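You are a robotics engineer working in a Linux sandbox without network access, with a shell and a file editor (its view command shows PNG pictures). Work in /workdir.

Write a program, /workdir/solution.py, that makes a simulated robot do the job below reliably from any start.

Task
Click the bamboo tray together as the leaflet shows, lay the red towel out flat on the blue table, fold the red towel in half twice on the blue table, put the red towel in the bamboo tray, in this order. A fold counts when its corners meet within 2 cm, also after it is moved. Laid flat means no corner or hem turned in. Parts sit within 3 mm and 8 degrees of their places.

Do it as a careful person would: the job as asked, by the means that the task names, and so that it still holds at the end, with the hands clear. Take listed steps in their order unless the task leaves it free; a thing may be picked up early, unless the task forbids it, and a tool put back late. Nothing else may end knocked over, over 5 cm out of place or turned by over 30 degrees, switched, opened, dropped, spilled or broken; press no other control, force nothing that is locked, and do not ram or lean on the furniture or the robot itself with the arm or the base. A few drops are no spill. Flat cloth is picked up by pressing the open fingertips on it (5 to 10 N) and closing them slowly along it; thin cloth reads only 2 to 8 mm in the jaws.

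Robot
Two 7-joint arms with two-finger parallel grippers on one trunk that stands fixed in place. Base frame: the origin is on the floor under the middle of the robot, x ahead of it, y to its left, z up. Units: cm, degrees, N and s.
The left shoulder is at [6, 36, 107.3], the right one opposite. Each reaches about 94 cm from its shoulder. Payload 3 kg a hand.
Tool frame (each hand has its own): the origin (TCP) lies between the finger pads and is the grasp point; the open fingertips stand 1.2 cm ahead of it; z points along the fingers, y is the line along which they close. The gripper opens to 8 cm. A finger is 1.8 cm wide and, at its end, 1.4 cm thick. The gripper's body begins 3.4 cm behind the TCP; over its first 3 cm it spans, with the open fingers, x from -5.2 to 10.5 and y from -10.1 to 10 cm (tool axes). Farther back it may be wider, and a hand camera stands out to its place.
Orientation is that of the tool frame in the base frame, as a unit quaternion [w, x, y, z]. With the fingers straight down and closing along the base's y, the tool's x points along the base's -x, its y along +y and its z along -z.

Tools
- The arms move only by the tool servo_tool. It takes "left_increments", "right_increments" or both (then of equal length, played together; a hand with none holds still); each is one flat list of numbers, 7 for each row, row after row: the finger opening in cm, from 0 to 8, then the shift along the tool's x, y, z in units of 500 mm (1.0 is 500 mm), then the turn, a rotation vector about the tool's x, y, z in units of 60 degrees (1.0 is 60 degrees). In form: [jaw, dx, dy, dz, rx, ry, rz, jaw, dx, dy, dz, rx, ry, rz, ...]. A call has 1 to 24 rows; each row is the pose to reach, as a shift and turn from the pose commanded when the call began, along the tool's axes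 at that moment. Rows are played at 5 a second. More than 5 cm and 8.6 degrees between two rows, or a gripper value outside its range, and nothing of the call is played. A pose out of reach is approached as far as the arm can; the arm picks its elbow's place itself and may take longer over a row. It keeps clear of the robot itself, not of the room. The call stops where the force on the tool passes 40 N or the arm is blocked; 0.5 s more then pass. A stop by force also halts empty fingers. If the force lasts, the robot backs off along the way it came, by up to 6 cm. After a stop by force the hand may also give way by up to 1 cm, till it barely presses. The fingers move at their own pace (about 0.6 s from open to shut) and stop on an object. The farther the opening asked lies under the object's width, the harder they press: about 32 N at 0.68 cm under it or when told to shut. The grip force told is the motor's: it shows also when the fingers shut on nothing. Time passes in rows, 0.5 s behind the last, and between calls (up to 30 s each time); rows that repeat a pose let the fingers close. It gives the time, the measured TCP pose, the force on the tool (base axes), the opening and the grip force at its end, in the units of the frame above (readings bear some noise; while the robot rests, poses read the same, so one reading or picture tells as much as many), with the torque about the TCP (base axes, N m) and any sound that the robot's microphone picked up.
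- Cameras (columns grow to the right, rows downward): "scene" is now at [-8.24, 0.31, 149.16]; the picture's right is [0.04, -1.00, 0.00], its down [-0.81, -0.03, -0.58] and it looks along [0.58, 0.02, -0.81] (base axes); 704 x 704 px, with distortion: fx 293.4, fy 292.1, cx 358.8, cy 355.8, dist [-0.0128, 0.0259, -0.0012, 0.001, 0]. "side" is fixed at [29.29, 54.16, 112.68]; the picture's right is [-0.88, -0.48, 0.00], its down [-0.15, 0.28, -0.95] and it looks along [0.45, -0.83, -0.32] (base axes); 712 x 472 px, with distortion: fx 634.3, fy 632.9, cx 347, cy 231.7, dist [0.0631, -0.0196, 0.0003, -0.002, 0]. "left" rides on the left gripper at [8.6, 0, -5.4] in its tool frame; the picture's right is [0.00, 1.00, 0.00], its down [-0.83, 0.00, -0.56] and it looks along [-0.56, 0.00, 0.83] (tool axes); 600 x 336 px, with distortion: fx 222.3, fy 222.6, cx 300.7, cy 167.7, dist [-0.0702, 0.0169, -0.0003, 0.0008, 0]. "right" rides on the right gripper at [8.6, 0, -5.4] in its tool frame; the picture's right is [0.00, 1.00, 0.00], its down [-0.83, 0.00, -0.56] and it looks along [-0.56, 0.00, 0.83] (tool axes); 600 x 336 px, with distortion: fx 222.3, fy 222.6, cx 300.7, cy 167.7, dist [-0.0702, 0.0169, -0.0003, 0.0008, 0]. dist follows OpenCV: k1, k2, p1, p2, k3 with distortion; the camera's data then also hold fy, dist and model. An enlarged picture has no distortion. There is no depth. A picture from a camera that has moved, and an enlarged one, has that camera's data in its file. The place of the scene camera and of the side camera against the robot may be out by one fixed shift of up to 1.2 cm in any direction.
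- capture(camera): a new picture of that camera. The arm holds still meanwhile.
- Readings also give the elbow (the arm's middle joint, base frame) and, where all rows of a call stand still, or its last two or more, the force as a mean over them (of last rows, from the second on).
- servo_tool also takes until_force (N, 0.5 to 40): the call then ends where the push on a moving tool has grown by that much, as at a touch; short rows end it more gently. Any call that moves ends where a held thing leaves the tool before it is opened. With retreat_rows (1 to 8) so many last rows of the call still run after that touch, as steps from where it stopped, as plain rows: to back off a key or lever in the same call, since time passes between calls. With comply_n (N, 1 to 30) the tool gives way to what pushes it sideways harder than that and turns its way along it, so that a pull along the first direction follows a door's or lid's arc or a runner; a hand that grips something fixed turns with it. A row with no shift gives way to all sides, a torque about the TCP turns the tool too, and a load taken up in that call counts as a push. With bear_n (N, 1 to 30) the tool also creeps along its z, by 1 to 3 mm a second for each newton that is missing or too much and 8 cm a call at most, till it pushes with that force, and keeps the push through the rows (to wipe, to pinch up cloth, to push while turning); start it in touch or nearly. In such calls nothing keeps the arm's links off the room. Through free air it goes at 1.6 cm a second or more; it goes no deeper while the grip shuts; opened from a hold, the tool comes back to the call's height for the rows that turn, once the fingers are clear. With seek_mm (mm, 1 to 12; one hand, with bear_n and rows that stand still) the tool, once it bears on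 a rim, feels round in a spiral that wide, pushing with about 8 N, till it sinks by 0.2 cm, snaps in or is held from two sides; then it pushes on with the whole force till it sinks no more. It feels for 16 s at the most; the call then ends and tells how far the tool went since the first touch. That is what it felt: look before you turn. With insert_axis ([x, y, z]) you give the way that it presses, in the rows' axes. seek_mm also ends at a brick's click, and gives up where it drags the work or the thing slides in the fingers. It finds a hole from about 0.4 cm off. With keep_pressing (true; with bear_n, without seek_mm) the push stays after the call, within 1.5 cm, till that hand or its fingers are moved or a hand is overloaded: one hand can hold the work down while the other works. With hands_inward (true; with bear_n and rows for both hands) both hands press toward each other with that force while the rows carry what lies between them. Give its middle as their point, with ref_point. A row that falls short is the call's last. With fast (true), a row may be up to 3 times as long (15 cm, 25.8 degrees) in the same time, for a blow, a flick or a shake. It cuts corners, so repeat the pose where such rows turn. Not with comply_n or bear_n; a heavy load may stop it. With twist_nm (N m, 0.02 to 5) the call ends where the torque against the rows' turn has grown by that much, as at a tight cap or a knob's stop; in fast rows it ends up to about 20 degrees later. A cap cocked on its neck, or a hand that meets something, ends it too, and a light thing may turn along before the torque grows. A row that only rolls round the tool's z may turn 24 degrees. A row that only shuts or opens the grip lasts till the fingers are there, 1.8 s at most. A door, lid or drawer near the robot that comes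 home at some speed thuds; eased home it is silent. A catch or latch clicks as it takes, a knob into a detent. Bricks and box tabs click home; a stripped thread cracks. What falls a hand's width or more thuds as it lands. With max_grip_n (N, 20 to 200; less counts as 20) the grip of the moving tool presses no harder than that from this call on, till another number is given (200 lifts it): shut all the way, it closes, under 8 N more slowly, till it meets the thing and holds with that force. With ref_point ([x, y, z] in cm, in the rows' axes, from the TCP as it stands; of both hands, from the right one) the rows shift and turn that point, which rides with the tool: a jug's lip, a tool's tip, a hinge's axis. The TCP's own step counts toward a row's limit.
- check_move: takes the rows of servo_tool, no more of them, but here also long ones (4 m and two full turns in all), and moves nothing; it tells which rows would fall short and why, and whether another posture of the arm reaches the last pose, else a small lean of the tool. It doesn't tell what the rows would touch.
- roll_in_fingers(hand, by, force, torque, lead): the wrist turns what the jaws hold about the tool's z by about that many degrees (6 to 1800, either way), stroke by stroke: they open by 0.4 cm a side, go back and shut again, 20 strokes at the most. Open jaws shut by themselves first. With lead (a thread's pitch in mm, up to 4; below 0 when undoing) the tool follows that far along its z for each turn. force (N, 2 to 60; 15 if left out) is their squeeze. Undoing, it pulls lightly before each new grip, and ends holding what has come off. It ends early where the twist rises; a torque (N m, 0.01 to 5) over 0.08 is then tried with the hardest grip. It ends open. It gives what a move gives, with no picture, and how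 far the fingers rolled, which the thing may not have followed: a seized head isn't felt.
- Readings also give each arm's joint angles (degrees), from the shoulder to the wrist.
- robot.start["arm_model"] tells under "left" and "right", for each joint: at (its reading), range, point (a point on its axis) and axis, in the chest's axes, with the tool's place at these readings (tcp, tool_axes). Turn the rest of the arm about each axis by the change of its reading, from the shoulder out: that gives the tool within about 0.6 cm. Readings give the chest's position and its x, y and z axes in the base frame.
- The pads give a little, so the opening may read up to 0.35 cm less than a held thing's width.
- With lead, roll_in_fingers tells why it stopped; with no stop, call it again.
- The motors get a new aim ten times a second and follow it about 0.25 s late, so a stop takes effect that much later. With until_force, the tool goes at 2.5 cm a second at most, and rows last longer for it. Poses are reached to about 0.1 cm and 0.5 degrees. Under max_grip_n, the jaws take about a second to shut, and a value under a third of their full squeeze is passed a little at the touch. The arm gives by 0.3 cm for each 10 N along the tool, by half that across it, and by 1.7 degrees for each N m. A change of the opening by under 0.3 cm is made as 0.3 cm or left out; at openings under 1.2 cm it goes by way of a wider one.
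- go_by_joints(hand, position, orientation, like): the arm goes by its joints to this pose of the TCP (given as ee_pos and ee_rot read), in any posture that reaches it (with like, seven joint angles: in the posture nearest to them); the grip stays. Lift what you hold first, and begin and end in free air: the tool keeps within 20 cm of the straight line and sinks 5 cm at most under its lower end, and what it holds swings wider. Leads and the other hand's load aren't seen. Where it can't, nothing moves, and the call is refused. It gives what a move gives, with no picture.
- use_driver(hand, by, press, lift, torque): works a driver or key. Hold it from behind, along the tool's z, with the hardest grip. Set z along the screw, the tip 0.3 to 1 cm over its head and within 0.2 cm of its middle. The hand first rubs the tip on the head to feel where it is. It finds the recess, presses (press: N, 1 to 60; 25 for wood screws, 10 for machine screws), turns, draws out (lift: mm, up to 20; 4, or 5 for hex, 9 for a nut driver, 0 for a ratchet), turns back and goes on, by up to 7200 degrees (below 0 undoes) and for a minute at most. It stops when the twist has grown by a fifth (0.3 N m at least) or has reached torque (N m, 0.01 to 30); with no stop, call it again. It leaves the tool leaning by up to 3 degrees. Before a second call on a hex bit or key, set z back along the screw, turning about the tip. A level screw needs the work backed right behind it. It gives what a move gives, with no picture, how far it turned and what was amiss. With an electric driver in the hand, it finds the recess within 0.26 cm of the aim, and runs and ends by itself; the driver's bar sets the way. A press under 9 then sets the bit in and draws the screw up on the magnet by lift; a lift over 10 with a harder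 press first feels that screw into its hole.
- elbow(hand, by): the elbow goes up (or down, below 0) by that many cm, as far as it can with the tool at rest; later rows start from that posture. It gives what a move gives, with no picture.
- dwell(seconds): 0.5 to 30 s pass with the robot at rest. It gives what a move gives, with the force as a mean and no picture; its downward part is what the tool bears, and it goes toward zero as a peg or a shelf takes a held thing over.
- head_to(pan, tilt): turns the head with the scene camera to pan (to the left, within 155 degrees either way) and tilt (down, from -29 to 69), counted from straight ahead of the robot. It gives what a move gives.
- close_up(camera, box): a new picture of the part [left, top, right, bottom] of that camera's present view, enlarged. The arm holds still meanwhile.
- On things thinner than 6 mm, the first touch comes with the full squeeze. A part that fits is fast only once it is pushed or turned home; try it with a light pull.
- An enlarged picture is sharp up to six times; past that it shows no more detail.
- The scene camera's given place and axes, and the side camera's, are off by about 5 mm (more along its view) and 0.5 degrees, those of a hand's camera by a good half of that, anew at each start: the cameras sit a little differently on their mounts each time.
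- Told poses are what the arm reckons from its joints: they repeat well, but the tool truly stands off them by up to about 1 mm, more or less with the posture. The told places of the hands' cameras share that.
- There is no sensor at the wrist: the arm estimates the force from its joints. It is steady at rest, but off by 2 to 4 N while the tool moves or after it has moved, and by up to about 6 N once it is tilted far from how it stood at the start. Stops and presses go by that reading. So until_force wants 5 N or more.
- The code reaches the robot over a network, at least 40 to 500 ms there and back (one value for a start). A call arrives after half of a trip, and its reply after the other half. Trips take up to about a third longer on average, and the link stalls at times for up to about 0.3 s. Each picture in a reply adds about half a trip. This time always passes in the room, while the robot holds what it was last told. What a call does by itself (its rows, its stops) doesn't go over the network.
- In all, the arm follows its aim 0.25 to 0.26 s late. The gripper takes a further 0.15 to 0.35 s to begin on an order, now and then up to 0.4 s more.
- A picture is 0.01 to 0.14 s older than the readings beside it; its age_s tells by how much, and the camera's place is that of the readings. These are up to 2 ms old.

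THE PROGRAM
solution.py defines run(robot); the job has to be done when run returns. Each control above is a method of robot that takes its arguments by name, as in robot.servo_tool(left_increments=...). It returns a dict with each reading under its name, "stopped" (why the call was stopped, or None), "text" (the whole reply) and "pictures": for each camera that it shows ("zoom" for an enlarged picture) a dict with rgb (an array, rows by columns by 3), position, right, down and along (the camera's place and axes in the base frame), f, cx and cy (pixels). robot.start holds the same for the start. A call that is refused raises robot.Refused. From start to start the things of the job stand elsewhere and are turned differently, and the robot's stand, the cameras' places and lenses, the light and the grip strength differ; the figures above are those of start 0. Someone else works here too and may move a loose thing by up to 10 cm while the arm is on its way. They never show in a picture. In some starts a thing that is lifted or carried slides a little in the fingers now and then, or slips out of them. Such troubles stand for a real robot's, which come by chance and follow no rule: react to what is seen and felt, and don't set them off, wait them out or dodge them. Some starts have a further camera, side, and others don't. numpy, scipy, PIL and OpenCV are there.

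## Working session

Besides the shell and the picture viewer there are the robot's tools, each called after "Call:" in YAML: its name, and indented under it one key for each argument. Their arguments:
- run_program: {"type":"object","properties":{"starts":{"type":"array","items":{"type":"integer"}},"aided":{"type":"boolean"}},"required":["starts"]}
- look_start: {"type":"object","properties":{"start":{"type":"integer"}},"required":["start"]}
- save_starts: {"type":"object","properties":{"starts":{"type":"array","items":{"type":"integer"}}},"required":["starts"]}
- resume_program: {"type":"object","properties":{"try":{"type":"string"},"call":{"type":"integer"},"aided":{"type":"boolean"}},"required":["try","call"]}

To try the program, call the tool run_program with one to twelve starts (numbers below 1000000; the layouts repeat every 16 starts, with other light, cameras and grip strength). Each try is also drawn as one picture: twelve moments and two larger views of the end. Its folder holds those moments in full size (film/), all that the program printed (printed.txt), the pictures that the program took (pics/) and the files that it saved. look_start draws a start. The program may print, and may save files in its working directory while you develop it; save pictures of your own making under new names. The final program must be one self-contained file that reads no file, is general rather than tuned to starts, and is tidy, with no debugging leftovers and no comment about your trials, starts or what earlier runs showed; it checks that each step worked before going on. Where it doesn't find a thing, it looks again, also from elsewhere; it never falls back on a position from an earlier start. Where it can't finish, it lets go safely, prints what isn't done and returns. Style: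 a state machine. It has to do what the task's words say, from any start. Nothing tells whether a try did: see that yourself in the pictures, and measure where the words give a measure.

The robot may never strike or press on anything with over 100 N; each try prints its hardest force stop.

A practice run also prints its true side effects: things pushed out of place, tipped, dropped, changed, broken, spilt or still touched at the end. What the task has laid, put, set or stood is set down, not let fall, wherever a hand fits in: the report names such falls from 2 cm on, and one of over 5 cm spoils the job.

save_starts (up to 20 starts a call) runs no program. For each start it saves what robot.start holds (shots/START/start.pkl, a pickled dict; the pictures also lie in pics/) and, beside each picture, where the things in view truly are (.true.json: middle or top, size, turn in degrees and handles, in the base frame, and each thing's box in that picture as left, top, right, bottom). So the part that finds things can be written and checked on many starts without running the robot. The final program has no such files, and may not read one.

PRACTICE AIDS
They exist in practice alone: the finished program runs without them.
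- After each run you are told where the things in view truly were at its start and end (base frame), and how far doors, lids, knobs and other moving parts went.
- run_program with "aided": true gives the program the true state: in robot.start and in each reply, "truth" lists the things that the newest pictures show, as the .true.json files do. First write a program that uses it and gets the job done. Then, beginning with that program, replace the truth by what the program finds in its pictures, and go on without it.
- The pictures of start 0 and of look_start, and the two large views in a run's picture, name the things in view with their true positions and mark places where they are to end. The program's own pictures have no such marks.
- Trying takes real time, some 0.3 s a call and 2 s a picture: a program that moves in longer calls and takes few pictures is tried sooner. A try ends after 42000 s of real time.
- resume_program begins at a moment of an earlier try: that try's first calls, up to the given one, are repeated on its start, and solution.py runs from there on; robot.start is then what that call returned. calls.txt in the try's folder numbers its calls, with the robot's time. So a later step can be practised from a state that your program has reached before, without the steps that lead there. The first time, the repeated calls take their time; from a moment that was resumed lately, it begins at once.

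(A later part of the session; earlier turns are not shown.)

```bash
cd /workdir && wc -l src/* && cat src/i_towel.py
```

```text
    95 src/a_geo.py
   108 src/b_shapes.py
   214 src/c_view.py
   147 src/d_find.py
   187 src/e_arms.py
    39 src/f_eyes.py
   141 src/g_place.py
   380 src/h_assembly.py
   538 src/i_towel.py
    61 src/z_job.py
  1910 total


# ---------------------------------------------------------------- the towel

LENGTH, WIDTH = 49.9, 35.4      # of the towel
LOW = TOP + 0.7                 # fingertips just above flat cloth
PINCH = 4.5                     # opening of the fingers for a pinch
MARGIN = 2.6                    # a fold leaves the towel about this far from the table's edge
OVERHANG = 1.9                  # so much cloth beyond the table's edge lets a finger get under it
BESIDE = 2.3                    # how far from the ends of that cloth the hands take it
OUTWARD, ALONG = (0, 180), (180, 180)
ACROSS = list(itertools.product((90, 270), repeat=2))
NEAR, RIGHT, FAR, LEFT = range(4)       # the sides of the towel's outline
ANY_WAY = [ACROSS[0], ALONG, OUTWARD, (0, 0)]


class Hold(collections.namedtuple("Hold", "middle way span headings lean")):
    """Both hands on the towel: the middle between their fingertips, the bearing and the distance from the
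    right hand to the left, their cameras' headings counted from that bearing, and how their wrists lean."""

    def pose(self, hand):
        return tips_at(self.middle + SIDE[hand] * self.span / 2 * toward(self.way),
                       self.way + self.headings[HANDS.index(hand)], self.lean)

    def poses(self):
        return {hand: self.pose(hand) for hand in HANDS}

    def strain(self):
        return sum(strain(hand, self.pose(hand)) for hand in HANDS)

    def at(self, x=None, y=None, z=None, **changes):
        middle = [old if new is None else new for old, new in zip(self.middle, (x, y, z))]
        return self._replace(middle=np.array(middle), **changes)

    def __repr__(s): return "Hold(%s way %.0f span %.1f %s lean %s)" % (s.middle, s.way, s.span, s.headings, s.lean[:2])  #DEV
    def towards(self, other, count=4):
        """Holds that lead evenly to another one."""
        return [Hold(*(np.add(a, np.subtract(b, a) * k / count) for a, b in zip(self, other)))
                for k in range(1, count + 1)]


def easiest(hold):
    """A hold on the table that leans about the fingers' closing line, no more than the reach asks for."""
    side = toward(hold.way + hold.headings[0])
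    return min((hold.at(z=LOW + abs(lean) / 65, lean=lean * side) for lean in (0, 8, -8, 15, -15, 21, -21)),
               key=lambda option: option.strain() + np.linalg.norm(option.lean) / 100)


class Laundry(Workplace):
    """The states that lay the towel flat, fold it and put it in the tray."""

    towel = None                # its outline at the last look
    folds = 0
    depths = None               # of the folded towel's sides, measured while all of it lay on the table
    tugs = 0                    # how often it was smoothed since it was laid down
    trailing = None             # the side of its outline that trailed when it was laid down
    rounds = 0                  # how often in a row it was lifted by such a side

    @property
    def middle(self):
        """Where, along the table, both hands reach the towel best."""
        return 0.73 * self.front - 21

    def see_towel(self, height=TOP):
        self.arms.park(jaw=PINCH)
        view = self.eyes.scene((self.front - 8, self.front + 58), (self.middle - 48, self.middle + 58))
        self.towel = Outline(view, self, height)
        log("  towel", view.n, self.towel.area / LENGTH / WIDTH, self.towel.sides, self.towel.flaws, self.towel.dent)  #DEV
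        log("   seen", self.towel.corners[:, :2].ravel(), "true", *true_towel(view))  #DEV
        return self.towel

    def holds_cloth(self, hand):
        return self.arms.jaw[hand] == 0 and self.arms.width(hand) >= 0.1

    def as_held(self, hold):
        """A hold with the places that the fingertips have now."""
        left, right = (tips(self.arms.pose(hand)) for hand in HANDS)
        return hold.at(*(left + right) / 2, way=wrap(bearing(left - right), hold.way), span=np.linalg.norm(left - right))

    def lead(self, *holds, step=3.0, **options):
        """Carry the towel through holds; a wad that gives in the fingers is no slip while they still hold cloth."""
        paths = {hand: [hold.pose(hand) for hold in holds] for hand in HANDS}
        try:
            arrived = self.arms.follow(paths, step, **options)
        except Trouble:
            log("  gave", [self.arms.width(h) for h in HANDS])  #DEV
            arrived = all(map(self.holds_cloth, HANDS)) and self.arms.follow(paths, step, **options)
        if any(self.arms.jaw[hand] == 0 and not self.holds_cloth(hand) for hand in HANDS):
            raise Trouble("the towel has slipped out of the fingers")
        if not arrived and "until_force" not in options:
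            raise Trouble("the hands do not get through with the towel")

    def come_down(self, goals):
        """Lower hands to the cloth, slowly enough to stop at anything in their way."""
        self.arms.follow({hand: [goal] for hand, goal in goals.items()}, step=1.5, until_force=18)
        if any(self.arms.pose(hand)[2, 3] > goal[2, 3] + 1 for hand, goal in goals.items()):
            raise Trouble("the fingers do not get down to the towel")

    def pinch(self, goals, slack=None):
        """Press open fingertips on the cloth, push it together by the slack, and shut them."""
        arms, centre = self.arms, self.towel.cloth.mean(0)
        arms.travel({hand: raised(goal, 7) for hand, goal in goals.items()}, jaw=PINCH)
        for force, least in ((8, 0.15), (10, 0.15), (10, 0.1)):
            self.come_down(goals)
            pushed = {hand: shift(*(slack[hand] if slack else ())) @ arms.pose(hand) for hand in goals}
            arms.play({hand: [(PINCH, arms.pose(hand))] * 3 + [(opening, pushed[hand]) for opening in (PINCH, 2.5, 0, 0)]
                       for hand in goals}, bear_n=force)
            if max(map(arms.width, goals)) > 0.7:
                log("  still open", [arms.width(h) for h in goals])  #DEV
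                arms.play({hand: [(0, arms.pose(hand))] * 4 for hand in goals}, bear_n=force)
            log("  pinch", [(h, tips(arms.pose(h)), arms.width(h)) for h in goals])  #DEV
            goals = {hand: shift(*1.7 * toward(bearing(centre - tips(goal)))) @ goal
                     for hand, goal in goals.items() if arms.width(hand) < least}
            if not goals:
                return
            arms.grip(goals, PINCH)
            arms.follow({hand: [raised(goal, 2)] for hand, goal in goals.items()})
        raise Trouble("the towel does not come up in the fingers")

    def let_go(self, hands, way):
        """Open a little and stroke the pinched ridge out along the way the cloth was drawn."""
        self.arms.grip(hands, V.wipe)
        self.arms.follow({hand: [shift(*(4 * way + 0.5 * Z)) @ self.arms.pose(hand)] for hand in hands}, step=1.5)
        self.arms.rise(hands, 12)

    def tug(self, hold, goal):
        """Press the fingertips on the cloth and slide it along with them."""
        arms = self.arms
        arms.travel(hold.at(z=TOP + 6).poses(), jaw=1.3)
        self.come_down(hold.at(z=hold.middle[2] - 0.25).poses())
        steps = int(np.clip(max(apart(hold.pose(hand), goal.pose(hand)) @ [0.7, 0.15] for hand in HANDS) + 3, 4, 18))
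        holds = [hold] * 5 + hold.towards(goal, steps) + [goal]
        arms.play({hand: [(1.3, raised(step.pose(hand), arms.pose(hand)[2, 3] - hold.pose(hand)[2, 3])) for step in holds]
                   for hand in HANDS}, bear_n=V.press)
        log("  tugged", [(tips(arms.pose(h)), arms.force(h)) for h in HANDS])  #DEV
        arms.rise(HANDS, 8)

    def draw_towel_aside(self):
        """Draw the towel to the left by its left edge, to bare what lies under it."""
        cloth = self.see_towel().cloth
        strip = cloth[(np.abs(cloth[:, 0] - np.median(cloth[:, 0])) < 3) & on_table(self.table, cloth, 1)]
        if strip[:, 1].min() > self.table[1, 3] + 20 or strip[:, 1].max() > self.table[1, 3] + 62:
            raise Trouble(f"the {self.kind} is not in sight")
        goal = tips_at((strip[:, 0].mean(), strip[:, 1].max() - 3.5, LOW), 180)
        self.pinch({"left": goal})
        with contextlib.suppress(Trouble):
            self.arms.move("left", shift(0, 3, 0.6) @ goal, step=1)
        self.arms.move("left", shift(0, 11, 0.6) @ goal, shift(0, 12, 0) @ goal, step=2.5)
        self.let_go(["left"], Y)
        return self.find_parts

    def bring_tray(self, y):
        """Slide the tray near the table's front, lengthwise, unless it stands there; tells whether it did."""
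        self.arms.park()
        self.follow_tray()
        goal = shift(self.front + 14.5, y, TOP) @ turn(Z, wrap(90, bearing(self.tray[:3, 0]), 180))
        there = np.all(apart(self.tray, goal) < [2, 4])
        log("  tray", spot(self.tray), bearing(self.tray[:3, 0]), "goal", spot(goal), there)  #DEV
        if not there:
            self.slide_tray(goal)
        return there

    def clear_table(self):
        """Move the tray to the right, out of the towel's way."""
        self.bring_tray(max(self.table[1, 3] - TABLE_SIZE[1] / 2 + 18, self.middle - 56))
        V.begin(self)  #DEV
        return self.judge_towel

    def worst_corner(self):
        return self.towel.flaws[self.bare(self.towel.corners, 1.5)].max(initial=0)

    def lies_open(self):
        """Whether all four corners show, with no more than wrinkles between them."""
        towel = self.towel
        sides = np.roll(towel.sides, towel.first) - [LENGTH, WIDTH] * 2
        return np.all((sides < 2.5) & (sides > -6)) and self.worst_corner() < 9.5 and towel.area > 0.9 * LENGTH * WIDTH

    def lies_folded(self):
        """Whether the outline is that of the folds made so far."""
        size, sides = np.array([LENGTH / 2, WIDTH / self.folds]), self.towel.sides.reshape(2, 2).max(0)
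        return np.all(np.abs(sides - size) < 3.3) and 0.8 < self.towel.area / size.prod() < 1.25

    def front_edge(self):
        """Both ends of the folded towel's front edge; once over the table's edge, they are reckoned from the back."""
        front, back = (np.array([self.towel.square_corner(k) for k in corners]) for corners in ((0, 1), (3, 2)))
        if self.depths is None:
            self.depths = back[:, 0] - front[:, 0]
        elif front[:, 0].min() < self.front + 0.5:
            front[:, 0] = back[:, 0] - self.depths
        return front

    def judge_towel(self):
        """Go on from how the towel lies."""
        self.see_towel()
        if self.folds and self.lies_folded():
            log("  front edge", *self.front_edge(), "depth", self.depths, "front", self.front)  #DEV
            if any(abs(self.front - OVERHANG - end[0]) > 0.7 for end in self.front_edge()):
                return self.draw_to_edge
            return self.fold_again if self.folds == 1 else self.stow
        self.folds = 0
        if not self.lies_open():
            return self.spread
        if not self.bare(self.towel.rim, 0.6).all() or self.effort(self.crease_hold()) > 2.5:
            return self.drag
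        slack = max(slack for slack, _ in self.lines())
        log("  slack", np.array([slack for slack, _ in self.lines()]), self.tugs)  #DEV
        if slack < 0.7 + 0.1 * self.tugs and self.towel.dent < 1.8 and self.worst_corner() < 6.5:
            return self.fold
        return self.smooth if self.tugs < 4 else self.spread

    def effort(self, hold):
        """Zero for a hold that the arms reach with ease and with room round the hands."""
        room = min(gap(hand_shape(PINCH), pose, self.obstacles()) for pose in hold.poses().values())
        return 4 * hold.strain() + 4 * max(0, 1.5 - room) + (abs(hold.way - 90) / 105) ** 6

    def holds_at(self, points, choices):
        """The ways to share two points of the cloth between the hands, each with its cost."""
        usable = self.towel.cloth[self.bare(self.towel.cloth, 3)]
        if not len(usable):
            raise Trouble("the towel does not lie on the table")
        near = [point if self.bare(point, 1.5) else usable[np.linalg.norm(usable - point, axis=1).argmin()]
                for point in points]
        for (left, right), headings in itertools.product((near, near[::-1]), choices):
            hold = easiest(Hold((left + right) / 2, wrap(bearing(left - right), 90), np.linalg.norm(left - right),
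                                headings, 0 * X))
            turned = sum(abs(wrap(hold.way + heading - 180)) for heading in headings) / 360
            yield self.effort(hold) + turned + np.linalg.norm(np.subtract(near, points)) / 2, hold

    def cheapest(self, options):
        """Of options (cost, holds in turn, ...), the cheapest whose holds the arms can reach; None if none is."""
        for option in sorted(options, key=lambda item: item[0])[:8]:
            cost, holds = option[:2]
            paths = {hand: self.arms.route(hand, raised(holds[0].pose(hand), 7), TOP + 16) + [hold.pose(hand) for hold in holds]
                     for hand in HANDS}
            log("   option", cost, holds[0])  #DEV
            if self.arms.can_follow(paths):
                return option

    def corner_points(self, side, along, across):
        """Points just inside both corners of a side."""
        a, b = self.towel.corners[[side, (side + 1) % 4]]
        edge = unit(b - a)
        return [a + along * edge + across * np.cross(Z, edge), b - along * edge + across * np.cross(Z, edge)]

    def lines(self):
        """Lines along and across the open towel: how much is lost in wrinkles, and two points near the ends."""
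        towel = self.towel
        for k, size in enumerate((LENGTH, WIDTH)):
            a, b, c, d = np.roll(towel.corners, -towel.first - k, 0)
            for share in (2.5 / (LENGTH + WIDTH - size), 0.5, 1 - 2.5 / (LENGTH + WIDTH - size)):
                start, way = a + (d - a) * share, unit(b + (c - b) * share - a - (d - a) * share)
                along = (towel.cloth - start)[np.abs((towel.cloth - start) @ np.cross(Z, way)) < 0.6] @ way
                yield size - np.ptp(along), [start + (along.min() + 2.2) * way, start + (along.max() - 2.2) * way]

    def smooth(self):
        """Pull the wrinkles out of the line that has most of them."""
        most = max(slack for slack, _ in self.lines())
        option = self.cheapest([(cost - 2 * slack, [hold, hold.at(span=hold.span + slack + 0.8)])
                                for slack, points in self.lines() if slack > max(0.4, most / 2)
                                for cost, hold in self.holds_at(points, ANY_WAY)])
        if option is None:
            return self.spread
        self.tugs += 1
        self.tug(*option[1])
        return self.judge_towel

    def drag(self):
        """Draw the open towel, by a side that leads, toward where it is folded."""
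        towel, options = self.towel, []
        middle, edges = towel.corners.mean(0), np.roll(towel.corners, -1, 0) - towel.corners
        wanted = [self.front + 20.5, np.clip(middle[1], self.middle - 1, self.middle + 9), TOP] - middle
        swing = wrap(90 - bearing(edges[towel.first] - edges[towel.first + 2]), 0, 180)
        for side, edge in enumerate(map(unit, edges)):
            ahead = max(0, wanted @ np.cross(edge, Z))
            way = ahead * np.cross(edge, Z) + np.clip(wanted @ edge, -ahead - 2, ahead + 2) * edge
            for cost, hold in self.holds_at(self.corner_points(side, 2.5, 2.2), ANY_WAY):
                goal = hold.at(*carry(shift(*(middle + way)) @ turn(Z, swing), hold.middle - middle), way=hold.way + swing)
                goal = easiest(goal.at(span=hold.span + 0.5))
                options.append((cost + self.effort(goal) + np.linalg.norm(wanted - way) - ahead / 5, [hold, goal]))
        option = self.cheapest(options)
        if option is None:
            return self.spread
        self.tug(*option[1])
        return self.judge_towel

    def aloft(self, hold):
        return hold.at(self.front + 20, self.middle + 5, TOP + 39, way=90, lean=-15 * X)

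    def wanted_sides(self):
        """Corners that have trailed are true ones; where lifting by them leads no further, a side across them is next."""
        if self.trailing is None:
            return [FAR] if self.towel.area > 0.8 * LENGTH * WIDTH else [LEFT, RIGHT]
        if self.rounds == 0 or self.rounds < 3 and self.towel.sides[self.trailing] > 42:
            return [self.trailing]
        return [LEFT, RIGHT]

    def corner_hold(self):
        """The best hold for lifting the towel and its side: a wanted one, long, within reach and with clean corners."""
        towel, options = self.towel, []
        for side, length in enumerate(towel.sides):
            flaws = np.minimum(towel.flaws[[side, (side + 1) % 4]], 15).sum()
            merit = 7 * (side in self.wanted_sides()) + length / 4 - flaws / V.flaws
            for cost, hold in self.holds_at(self.corner_points(side, 3.2, 1.2), ACROSS):
                wide = hold.at(span=max(hold.span, 28))
                holds = [wide, *wide.at(z=TOP + 12).towards(self.aloft(wide))]
                narrow = hold.span < 23 and towel.area > 0.4 * LENGTH * WIDTH
                options.append((cost - merit + 6 * narrow + sum(step.strain() for step in holds), holds, hold, side))
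        return (self.cheapest(options) or min(options, key=lambda item: item[0]))[2:]

    def take_corners(self, hold):
        """Pinch two corners; where they lie too close for both hands, one is drawn away first."""
        if hold.span > 27:
            self.pinch(hold.poses(), {hand: -SIDE[hand] * PINCH / 2 * toward(hold.way) for hand in HANDS})
            return self.as_held(hold)
        first, second = sorted(HANDS, key=lambda hand: hold.pose(hand)[0, 3])
        wide = hold.at(*(hold.middle + SIDE[first] * (28 - hold.span) / 2 * toward(hold.way)), span=28)
        self.pinch({first: hold.pose(first)})
        with contextlib.suppress(Trouble):
            self.arms.rise([first], 3, step=1.5)
        self.arms.move(first, raised(wide.pose(first), 3), step=2.5)
        self.pinch({second: hold.pose(second)})
        return self.as_held(hold)

    def hem_height(self, hold):
        """How high above the table the lifted towel ends."""
        x, y, _ = hold.middle
        view = self.eyes.scene((x - 6, x + 50), (y - 34, y + 34))
        points = grid([x], np.arange(y - 26, y + 26, 0.5), np.arange(TOP, TOP + 26, 0.5))
        red = points[sample(view.colour("towel"), view.project(points)) > 0.5]
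        log("  hem", view.n, np.sort(red[:, 2])[30:31] - TOP, *true_towel(view))  #DEV
        return np.sort(red[:, 2])[30] - TOP if len(red) > 30 else 26

    def lay_toward_robot(self, high):
        """Let the hem touch down at the back while the hands are already on their way to the front."""
        x = min(self.front + 42, 82)
        far = high.at(x, z=TOP + 52, lean=-55 * X)
        self.lead(far, rest=5)
        touch = far.at(z=far.middle[2] - self.hem_height(far) + 1, lean=-45 * X)
        low = high.at(self.front + 4.5, z=LOW + 0.6, lean=0 * X)
        self.lead(touch, touch.at(x - 19, z=touch.middle[2] - 13, lean=-22 * X), low, step=2.5)
        return low

    def lay_over_edge(self, high):
        """Hang the towel in front of the table and draw it up over the edge, which combs it flat."""
        x = self.front
        near = high.at(x - 5, lean=0 * X)
        low = high.at(x + 36.5, z=LOW + 0.9, lean=-18 * X)
        self.lead(near, rest=4)
        self.lead(near.at(z=TOP + 26), near.at(x + 8, z=TOP + 20), low.at(x + 30, z=TOP + 8), low, step=2.5)
        return low

    def spread(self):
        """Lift the towel by two corners, draw them apart, and lay it down with the held edge leading."""
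        arms = self.arms
        if self.towel.area < 0.4 * LENGTH * WIDTH:
            arms.travel({"left": looking_at(self.towel.cloth.mean(0), 38, 180, 22)})
            self.towel = Outline(self.eyes.hand("left"), self, TOP + 0.8)
            log("  from above", self.towel.corners[:, :2].ravel(), self.towel.flaws)  #DEV
            arms.park()
        hold, side = self.corner_hold()
        log("  hold", hold, "side", side, "wanted", self.wanted_sides(), self.rounds)  #DEV
        last = side == FAR and self.wanted_sides() == [FAR]
        self.rounds, self.trailing, self.tugs = (self.rounds + 1) * (side == self.trailing), None, 0
        hold = self.take_corners(hold)
        hold = hold.at(z=TOP + 12, span=hold.span - 1)
        high = self.aloft(hold)
        self.lead(hold, *hold.towards(high))
        self.lead(high.at(span=LENGTH - 3), step=0.3, until_force=5)
        high = high.at(span=self.as_held(high).span - 0.5)
        log("  stretched", high.span, arms.width("left"), arms.width("right"), last)  #DEV
        last = last and high.span > 32
        low = self.lay_over_edge(high) if last else self.lay_toward_robot(high)
        low = low.at(z=low.middle[2] - 0.6)
        self.lead(low)
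        V.peek(self, "left")  #DEV
        arms.grip(HANDS, 3.0)
        self.lead(low.at(span=low.span + 8), low.at(span=low.span + 8, z=TOP + 12), step=1.5)
        self.trailing = NEAR if last else FAR
        return self.judge_towel

    def crease_hold(self):
        """The hold at both ends of the flat towel's short middle line."""
        towel, first = self.towel, self.towel.first
        ends = [(towel.corners[k] + towel.corners[(k + 1) % 4]) / 2 for k in (first, first + 2)]
        right, left = sorted(ends, key=lambda end: end @ toward(20))
        middle, way = (left + right) / 2, unit(left - right)
        along = (towel.cloth - middle)[np.abs((towel.cloth - middle) @ np.cross(Z, way)) < 1] @ way
        middle += (along.min() + along.max()) / 2 * way + (LOW + 0.25 - TOP) * Z
        return Hold(middle, bearing(way), np.ptp(along) - 5, ALONG, -19 * way)

    def fold(self):
        """Lift the towel by its short middle line till both halves hang, and lay them down sideways."""
        hold = self.crease_hold()
        bow = (hold.middle - self.towel.corners.mean(0)) @ toward(hold.way)
        log("  crease", hold, "bow", bow)  #DEV
        self.pinch(hold.poses())
        V.peek(self)  #DEV
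        hold = self.as_held(hold).at(z=TOP + 26.5)
        high = hold.at(self.front + MARGIN + WIDTH / 2 + max(bow, 0) / 2, self.middle + 19, way=0, lean=-16 * X - 14 * Y)
        low = high.at(y=self.middle - 10.5, z=LOW + 0.25, lean=-21 * X + 7 * Y)
        self.lead(hold)
        self.lead(*hold.towards(high))
        self.lead(*high.towards(low), low.at(y=self.middle - 12.5))
        V.peek(self, "left")  #DEV
        self.let_go(HANDS, -Y)
        self.folds, self.depths, self.trailing = 1, None, None
        return self.judge_towel

    def draw_to_edge(self):
        """Slide the folded towel till its front edge stands out over the table's."""
        left, right = self.front_edge()
        way, middle = bearing(left - right), (left + right) / 2
        inset = 4.6 if middle[0] > self.front - OVERHANG else self.depths.mean() - 4.6
        hold = easiest(Hold(middle + inset * toward(way - 90), way, np.linalg.norm(left - right) - 5, OUTWARD, 0 * X))
        self.tug(hold, hold.at(self.front - OVERHANG + inset, way=90))
        return self.judge_towel

    def scoop(self):
        """Get a finger of each hand under the cloth that overhangs the table, and shut the other down on it."""
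        arms, (left, right), wide = self.arms, self.front_edge(), 6.5
        room = ramp(self.front, 30.5, 35)       # close to the robot's body the hands stand steeper and dip less
        lean = 37 + 8 * room

        def under(x, z, opening=wide):
            lower = np.array([self.front + x, (left + right)[1] / 2, TOP + z])
            return Hold(lower + turn(Y, -lean)[:3, 0] * opening / 2, 90, (left - right)[1] - 2 * BESIDE, OUTWARD, -lean * X)

        arms.travel(under(-4, 14).at(lean=0 * X).poses(), jaw=wide)
        arms.follow({hand: [pose] for hand, pose in under(-4, 10).poses().items()})
        for hand, like in zip(HANDS, ([25, 0, 12, 160, -120, 30, 63], [8, 20, 40, 140, -103, 45, 46])):
            arms.repose(hand, under(-4, 10).pose(hand), like)
        self.lead(under(-4, -1.2 - 2.3 * room), under(-2.5, -2.3 - 1.2 * room), under(-0.6, -2.8 - 0.7 * room),
                  under(-0.45, 0.1), under(0.1, 0.6), step=1.5)
        openings = [*np.arange(wide - 0.8, 1.25, -0.8), 0, 0, 0]
        arms.play({hand: [(now, under(0.1, 0.6, before).pose(hand)) for before, now in zip([wide] + openings, openings)]
                   for hand in HANDS})
        log("  clamped", [(arms.width(h), arms.force(h)) for h in HANDS], tips(arms.pose("left")))  #DEV
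        V.peek(self, "left")  #DEV
        if min(map(arms.width, HANDS)) < 0.1 + 0.08 * self.folds:
            arms.grip(HANDS, 2.0)
            self.lead(under(-3, 3.5, 2.0), step=1.5)
            self.withdraw(under(-3, 3.5, 2.0))
            raise Trouble("not all layers of the towel are in the fingers")
        hold = under(0, 5, 0)
        self.lead(hold)
        return hold

    def withdraw(self, hold):
        """Raise the open hands from the table's edge and set them upright."""
        self.lead(hold.at(z=TOP + 10), hold.at(self.front + 10, z=TOP + 18, lean=0 * X), step=4)

    def fold_again(self):
        """Lift the towel by its front edge, lay it down with the back edge in front, and fold the one onto the other."""
        x = self.front
        taken = x + 0.1 - self.front_edge()[0][0]
        free = WIDTH - taken
        hold = self.scoop()
        up = hold.at(x - 4.5, z=TOP + free + 2.5, lean=0 * X)
        self.lead(up.at(x + 3, lean=-10 * X))
        self.lead(up, step=1.5, rest=3)
        out = hold.at(x + MARGIN + free - V.loss, z=TOP + 14, lean=-10 * X)
        self.lead(up.at(z=TOP + free - 5), up.at(x + 6, z=TOP + free - 8), out, step=2.5)
        for _ in range(3):
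            view = self.eyes.scene((x - 8, x + 30), (out.middle[1] - 22, out.middle[1] + 22))
            left, right = map(Outline(view, self).square_corner, (0, 1))
            log("  out", view.n, taken, tips(self.arms.pose("left")), "tail", left, right, *true_towel(view))  #DEV
            short = x + MARGIN - min(left[0], right[0])
            if short < 1.6:
                break
            out = out.at(out.middle[0] + short)
            self.lead(out, step=1.5)
        way = bearing(left - right)
        if abs(way - 90) > 12 or abs(short) > 4 or abs(np.linalg.norm(left - right) - LENGTH / 2) > 3:
            raise Trouble("the towel does not trail straight from the hands")
        edge, back = left - (hold.span / 2 + BESIDE - 0.45) * toward(way), toward(way - 90)

        def over(along, z, lean):
            return hold.at(*(edge + along * back + z * Z), way=way, lean=-lean * back)

        end = taken + V.back
        self.lead(over(WIDTH / 2, 14.5, 18), over(end + 3, 4.8, 38), over(end, 1.9, 38), step=2.5)
        V.peek(self, "left")  #DEV
        self.arms.grip(HANDS, 1.3)
        self.lead(over(end - 4, 4.5, 38), step=1.5)
        self.withdraw(over(end - 4, 4.5, 38))
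        self.folds, self.depths = 2, None
        return self.judge_towel

    def stow(self):
        """Bring the tray up, take the folded towel by its open edges and lay it in."""
        if not self.bring_tray(np.mean(self.front_edge(), 0)[1] - 32.5):
            return self.judge_towel
        hold, (x, y, _) = self.scoop(), spot(self.tray)
        high = hold.at(self.front + 4, z=TOP + 25, lean=-15 * X)
        way = wrap(bearing(self.tray[:3, 0]), 90, 180)

        def over(along, z):
            return high.at(*(np.array([x, y, TOP + z]) + along * toward(way - 90)), way=way)

        self.lead(high, over(8.5, 25), rest=4)
        self.lead(over(8.5, 17.5), over(-5.2, 3.3), step=2)
        V.peek(self, "left")  #DEV
        self.arms.grip(HANDS, 1.6)
        self.lead(over(-7.6, 3.6), over(-8.2, 14), step=1.5)
        return self.check_stowed

    def check_stowed(self):
        """See that the towel lies folded within the tray's walls."""
        towel = self.see_towel(TOP + RIM)
        within = in_tray(self.tray, towel.cloth, -2).mean()
        log("  within", within)  #DEV
        V.finish(self)  #DEV
        if within > 0.95 and 0.75 < towel.area / (LENGTH * WIDTH / 4) < 1.45:
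            return None
        return self.clear_table if within < 0.1 else self.give_up

    def put_towel_down(self):
        """Take an empty hand away, lower cloth that is still held onto the table, and let go of it."""
        arms = self.arms
        holding = [hand for hand in HANDS if self.holds_cloth(hand)]
        arms.follow({hand: [raised(arms.pose(hand), 0 if hand in holding else 8)] for hand in HANDS}, step=2)
        if not holding:
            return
        arms.park([hand for hand in HANDS if hand not in holding])
        now, y = np.mean([tips(arms.pose(hand)) for hand in holding], 0), self.middle + 5 + 8 * sum(map(SIDE.get, holding))

        def upright(*points):
            """Paths that bring the middle of the hands' hold through points."""
            return {hand: [motion(np.r_[(tips(pose) - now) * [1, 1, 0] + point, -slant(pose)]) @ shift(*-tips(pose)) @ pose
                           for point in points] for hand in holding for pose in [arms.pose(hand)]}

        high = now[2] > TOP + 8
        down = upright([self.front + 18, y, TOP + 2] if high else [*now[:2], TOP + 2])
        if high:
            arms.follow(upright([*now[:2], max(now[2], TOP + 26)], [self.front + 24, y, TOP + 42], [self.front + 18, y, TOP + 14]), step=3)
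        arms.follow(down, step=1.5, until_force=12)
        arms.grip(holding, PINCH)
        arms.rise(holding, 12)
```

```bash
cd /workdir && cat src/z_job.py && cat src/e_arms.py
```

```text
# ---------------------------------------------------------------- the job

ATTEMPTS = 9                    # how often one step is tried


class Job(Assembly, Laundry):
    """The state machine: each state is a method that gives the next state, or None at the end."""

    calibrated = False

    def carry_on(self):
        """Go on with the first step that is not done yet."""
        if not self.calibrated:
            return self.look_round
        if len(self.seated) < len(SITES):
            return self.find_parts
        return self.clear_table

    def recover(self):
        """Put down what the hands hold and take them out of the way."""
        if len(self.seated) == len(SITES):
            self.put_towel_down()
        else:
            self.put_part_down()
            if self.loose and self.loose[0][0] == self.kind and self.arms.pose("right")[2, 3] < TOP + 30:
                return self.find_again
        self.arms.park(jaw=8.0)
        return self.carry_on

    def give_up(self):
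        """Say what is left to do, and leave the work in a safe state."""
        steps = [f"click in the {kind}" for k, (kind, _) in enumerate(SITES) if k not in self.seated]
        steps += ["lay the towel flat", "fold it", "fold it again", "put it in the tray"][self.folds + bool(self.folds):]
        print("Not done: " + ", ".join(steps) + ".")
        try:
            self.recover()
            self.arms.park()
        except (Trouble, self.arms.robot.Refused) as trouble:
            print(f"The hands could not be taken clear: {trouble}")

    def work(self):
        state, visits = self.carry_on, collections.Counter()
        while state:
            key = state.__name__, len(self.seated)
            visits[key] += state not in (self.carry_on, self.judge_towel, self.smooth)
            if state not in (self.carry_on, self.judge_towel): log("==", *key)  #DEV
            if V.over(self): return  #DEV
            if visits[key] > ATTEMPTS:
                return self.give_up()
            try:
                state = state()
            except (Trouble, self.arms.robot.Refused) as trouble:
                print(f"{state.__name__}: {trouble}")
                log("TROUBLE", trouble)  #DEV
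                state = self.recover


def run(robot):
    Job(robot).work()


# ---------------------------------------------------------------- arms

def hand_at(point, heading, lean=0.0):
    """Fingers down, the camera on the side of the heading; with lean the wrist moves to that side."""
    return shift(*point) @ turn(Z, heading) @ turn(X, 180) @ turn(Y, -lean)


def tips_at(point, heading, lean=np.zeros(3)):
    """The fingertips at a point; lean is a level vector, in degrees, along which the wrist leans over."""
    return motion(np.r_[point, np.cross(Z, lean)]) @ hand_at(TIP * Z, heading)


def tips(pose):
    return carry(pose, TIP * Z)


def raised(pose, height):
    return shift(0, 0, height) @ pose


def shoulder(hand):
    return np.array([6.0, 36.0 * SIDE[hand], 107.3])


def slant(pose):
    """The rotation vector that tips a tool from straight down to its direction."""
    axis = np.cross(-Z, pose[:3, 2])
    return unit(axis + 1e-9 * X) * np.degrees(np.arccos(np.clip(-pose[2, 2], -1, 1)))


def winding(hand, pose):
    """How far the wrist is wound outward from the camera facing its shoulder; about -120 to 210 is in reach."""
    upright = motion(np.r_[0, 0, 0, -slant(pose)]) @ pose
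    return wrap(-SIDE[hand] * (bearing(upright[:3, 0]) - bearing(shoulder(hand) - spot(pose))), 45)


def strain(hand, pose):
    """Zero for a pose that the arm reaches with ease, about 1 at its limits."""
    stretch = np.linalg.norm(carry(pose, -21 * Z) - shoulder(hand))
    return (max(0, stretch - 72, 31 - stretch) / 5) ** 2 + max(0, (abs(winding(hand, pose) - 45) - 120) / 35) ** 2


def fingers(opening):
    inner = opening / 2
    return [Prism([(-1.05, side * y, z) for y, z in ((inner, TIP), (inner + 1.4, TIP), (inner + 2.6, -3.4), (inner, -3.4))],
                  2.1 * X) for side in (1, -1)]


def hand_shape(opening):
    return Shape([box((-5.2, 5.2), (-10.1, 10.1), (-10, -3.4)), box((5, 10.5), (-2.5, 2.5), (-10, -3.4)),
                  box((-5.5, 5.5), (-5.5, 5.5), (-28, -10)), *fingers(opening)], pitch=0.8)


def gap(shape, pose, others):
    """The least distance from a shape to other things (shape, pose); below zero where they overlap."""
    least = np.inf
    for other, other_pose in others:
        between = inverse(other_pose) @ pose
        least = min(least, other.distance(carry(between, shape.points)).min(),
                    shape.distance(carry(inverse(between), other.points)).min())
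    return least


class Arms:
    """Moves the hands through poses of the base frame."""

    def __init__(self, robot):
        self.robot, self.reading = robot, robot.start
        self.jaw = dict.fromkeys(HANDS, 8.0)
        self.clicks = 0             # how often something was heard to click home

    def pose(self, hand):
        pose = shift(*self.reading[hand + "_ee_pos"])
        pose[:3, :3] = Rotation.from_quat(np.roll(self.reading[hand + "_ee_rot"], -1)).as_matrix()
        return pose

    def width(self, hand):
        return self.reading[hand + "_gripper_width"]

    def force(self, hand):
        return np.array(self.reading[hand + "_wrist_force"])

    def increments(self, plan):
        return {hand + "_increments": [float(value) for jaw, pose in rows
                                       for value in (jaw, *difference(self.pose(hand), pose) / np.repeat([50, 60], 3))]
                for hand, rows in plan.items()}

    def play(self, plan, **options):
        """One call of rows (opening, pose) for each hand in the plan; tells whether it ran to its end."""
        self.reading = self.robot.servo_tool(**self.increments(plan), **options)
        self.jaw.update({hand: rows[-1][0] for hand, rows in plan.items()})
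        self.clicks += bool(re.search("heard:.*(snap|click)", self.reading["text"]))
        note(self, plan, options)  #DEV
        if "left the tool" in (self.reading["stopped"] or ""):
            raise Trouble("what the hand held has slipped out of it")
        return not self.reading["stopped"]

    def follow(self, paths, step=4.5, jaw=None, rest=0, **options):
        """Lead hands through their lists of poses, all together; tells whether they arrived."""
        self.jaw.update({hand: jaw for hand in paths if jaw is not None})
        limits = np.array([step, 20.0 if step > 5 else 8.0])
        if step > 5:
            options["fast"] = True
        waypoints = list(zip(*paths.values()))
        while waypoints:
            now, rows = [self.pose(hand) for hand in paths], []
            for goals in waypoints:
                count = max(1, *(int(np.ceil((apart(a, b) / limits).max() - 0.05)) for a, b in zip(now, goals)))
                rows += [[a @ motion(difference(a, b) * (k + 1) / count) for a, b in zip(now, goals)]
                         for k in range(count)]
                now = goals
            rows += rows[-1:] * rest if len(rows) + rest <= 24 else []
            rows, waypoints = rows[:24], rows[24:]
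            plan = {hand: [(self.jaw[hand], row[k]) for row in rows] for k, hand in enumerate(paths)}
            if not self.play(plan, **options):
                return False
            slack = [6, 20] if waypoints else [0.8, 3]
            if any(np.any(apart(self.pose(hand), plan[hand][-1][1]) > slack) for hand in paths):
                return False
        return True

    def can_follow(self, paths):
        """Whether the robot reckons that the hands get through their poses; nothing moves."""
        plan = {hand: [(self.jaw[hand], pose) for pose in poses] for hand, poses in paths.items()}
        try:
            text = self.robot.check_move(**self.increments(plan))["text"]
            if "fall short" in text: log("    check", text[:330])  #DEV
            return "fall short" not in text
        except self.robot.Refused as refusal:
            log("    check refused", refusal)  #DEV
            return False

    def move(self, hand, *poses, **options):
        return self.follow({hand: poses}, **options)

    def rise(self, hands, height, **options):
        return self.follow({hand: [raised(self.pose(hand), height)] for hand in hands}, **options)

    def grip(self, hands, opening, **options):
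        self.play({hand: [(opening, self.pose(hand))] for hand in hands}, **options)

    def route(self, hand, goal, height):
        """Poses up to a height, across with the wrist unwinding the way it can, and down to the goal."""
        start = self.pose(hand)
        a, b = (np.r_[spot(pose)[:2], max(height, pose[2, 3]), slant(pose), winding(hand, pose)] for pose in (start, goal))
        poses = []
        for share in np.linspace(0, 1, 4):
            state = a + (b - a) * share
            heading = bearing(shoulder(hand) - state[:3]) - SIDE[hand] * state[6]
            poses.append(motion(state[:6]) @ hand_at((0, 0, 0), heading))
        return poses + [goal]

    def travel(self, goals, height=TOP + 16, step=9.0, jaw=None):
        """Bring hands to poses in free air, changing an arm's posture if it falls short."""
        if not self.follow({hand: self.route(hand, goal, height) for hand, goal in goals.items()}, step, jaw, rest=1):
            if self.reading["stopped"]:
                raise Trouble("a hand was stopped on its way: " + self.reading["stopped"])
        for hand, goal in goals.items():
            if np.any(apart(self.pose(hand), goal) > [0.8, 3]) and not self.move(hand, goal):
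                self.rise([hand], max(0, height + 6 - self.pose(hand)[2, 3]))
                self.repose(hand, raised(goal, max(0, height + 6 - goal[2, 3])))
                if not self.move(hand, goal):
                    raise Trouble(f"the {hand} hand does not reach its goal")

    def repose(self, hand, goal, like=None):
        """Go to a pose by the joints, which frees an arm from an awkward posture."""
        w_last = Rotation.from_matrix(goal[:3, :3]).as_quat()
        try:
            self.reading = self.robot.go_by_joints(hand=hand, position=spot(goal).tolist(),
                                                   orientation=np.roll(w_last, 1).tolist(), **({"like": like} if like else {}))
            note(self, {}, "joints")  #DEV
        except self.robot.Refused as refusal:
            raise Trouble(f"the {hand} arm finds no posture: {refusal}")

    def park(self, hands=HANDS, jaw=None):
        """Take hands out to the sides, clear of the table and of the scene camera's view."""
        goals = {hand: hand_at((35, 50 * SIDE[hand], 108), 180) for hand in hands}
        away = {hand: goal for hand, goal in goals.items() if np.any(apart(self.pose(hand), goal) > [1, 3])}
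        if away:
            self.travel(away, TOP + 22, jaw=jaw)
        for hand, goal in goals.items():
            easy = np.array([27, -42, 0, 155, 0, 67, 26]) * [SIDE[hand], 1, 1, 1, 1, 1, SIDE[hand]]
            if SIDE[hand] * self.reading[hand + "_elbow"][1] < 27 or np.abs(self.reading[hand + "_joint angles"] - easy).max() > 60:
                log("  elbow", hand, self.reading[hand + "_elbow"], self.reading[hand + "_joint angles"])  #DEV
                self.repose(hand, goal, easy.tolist())
```

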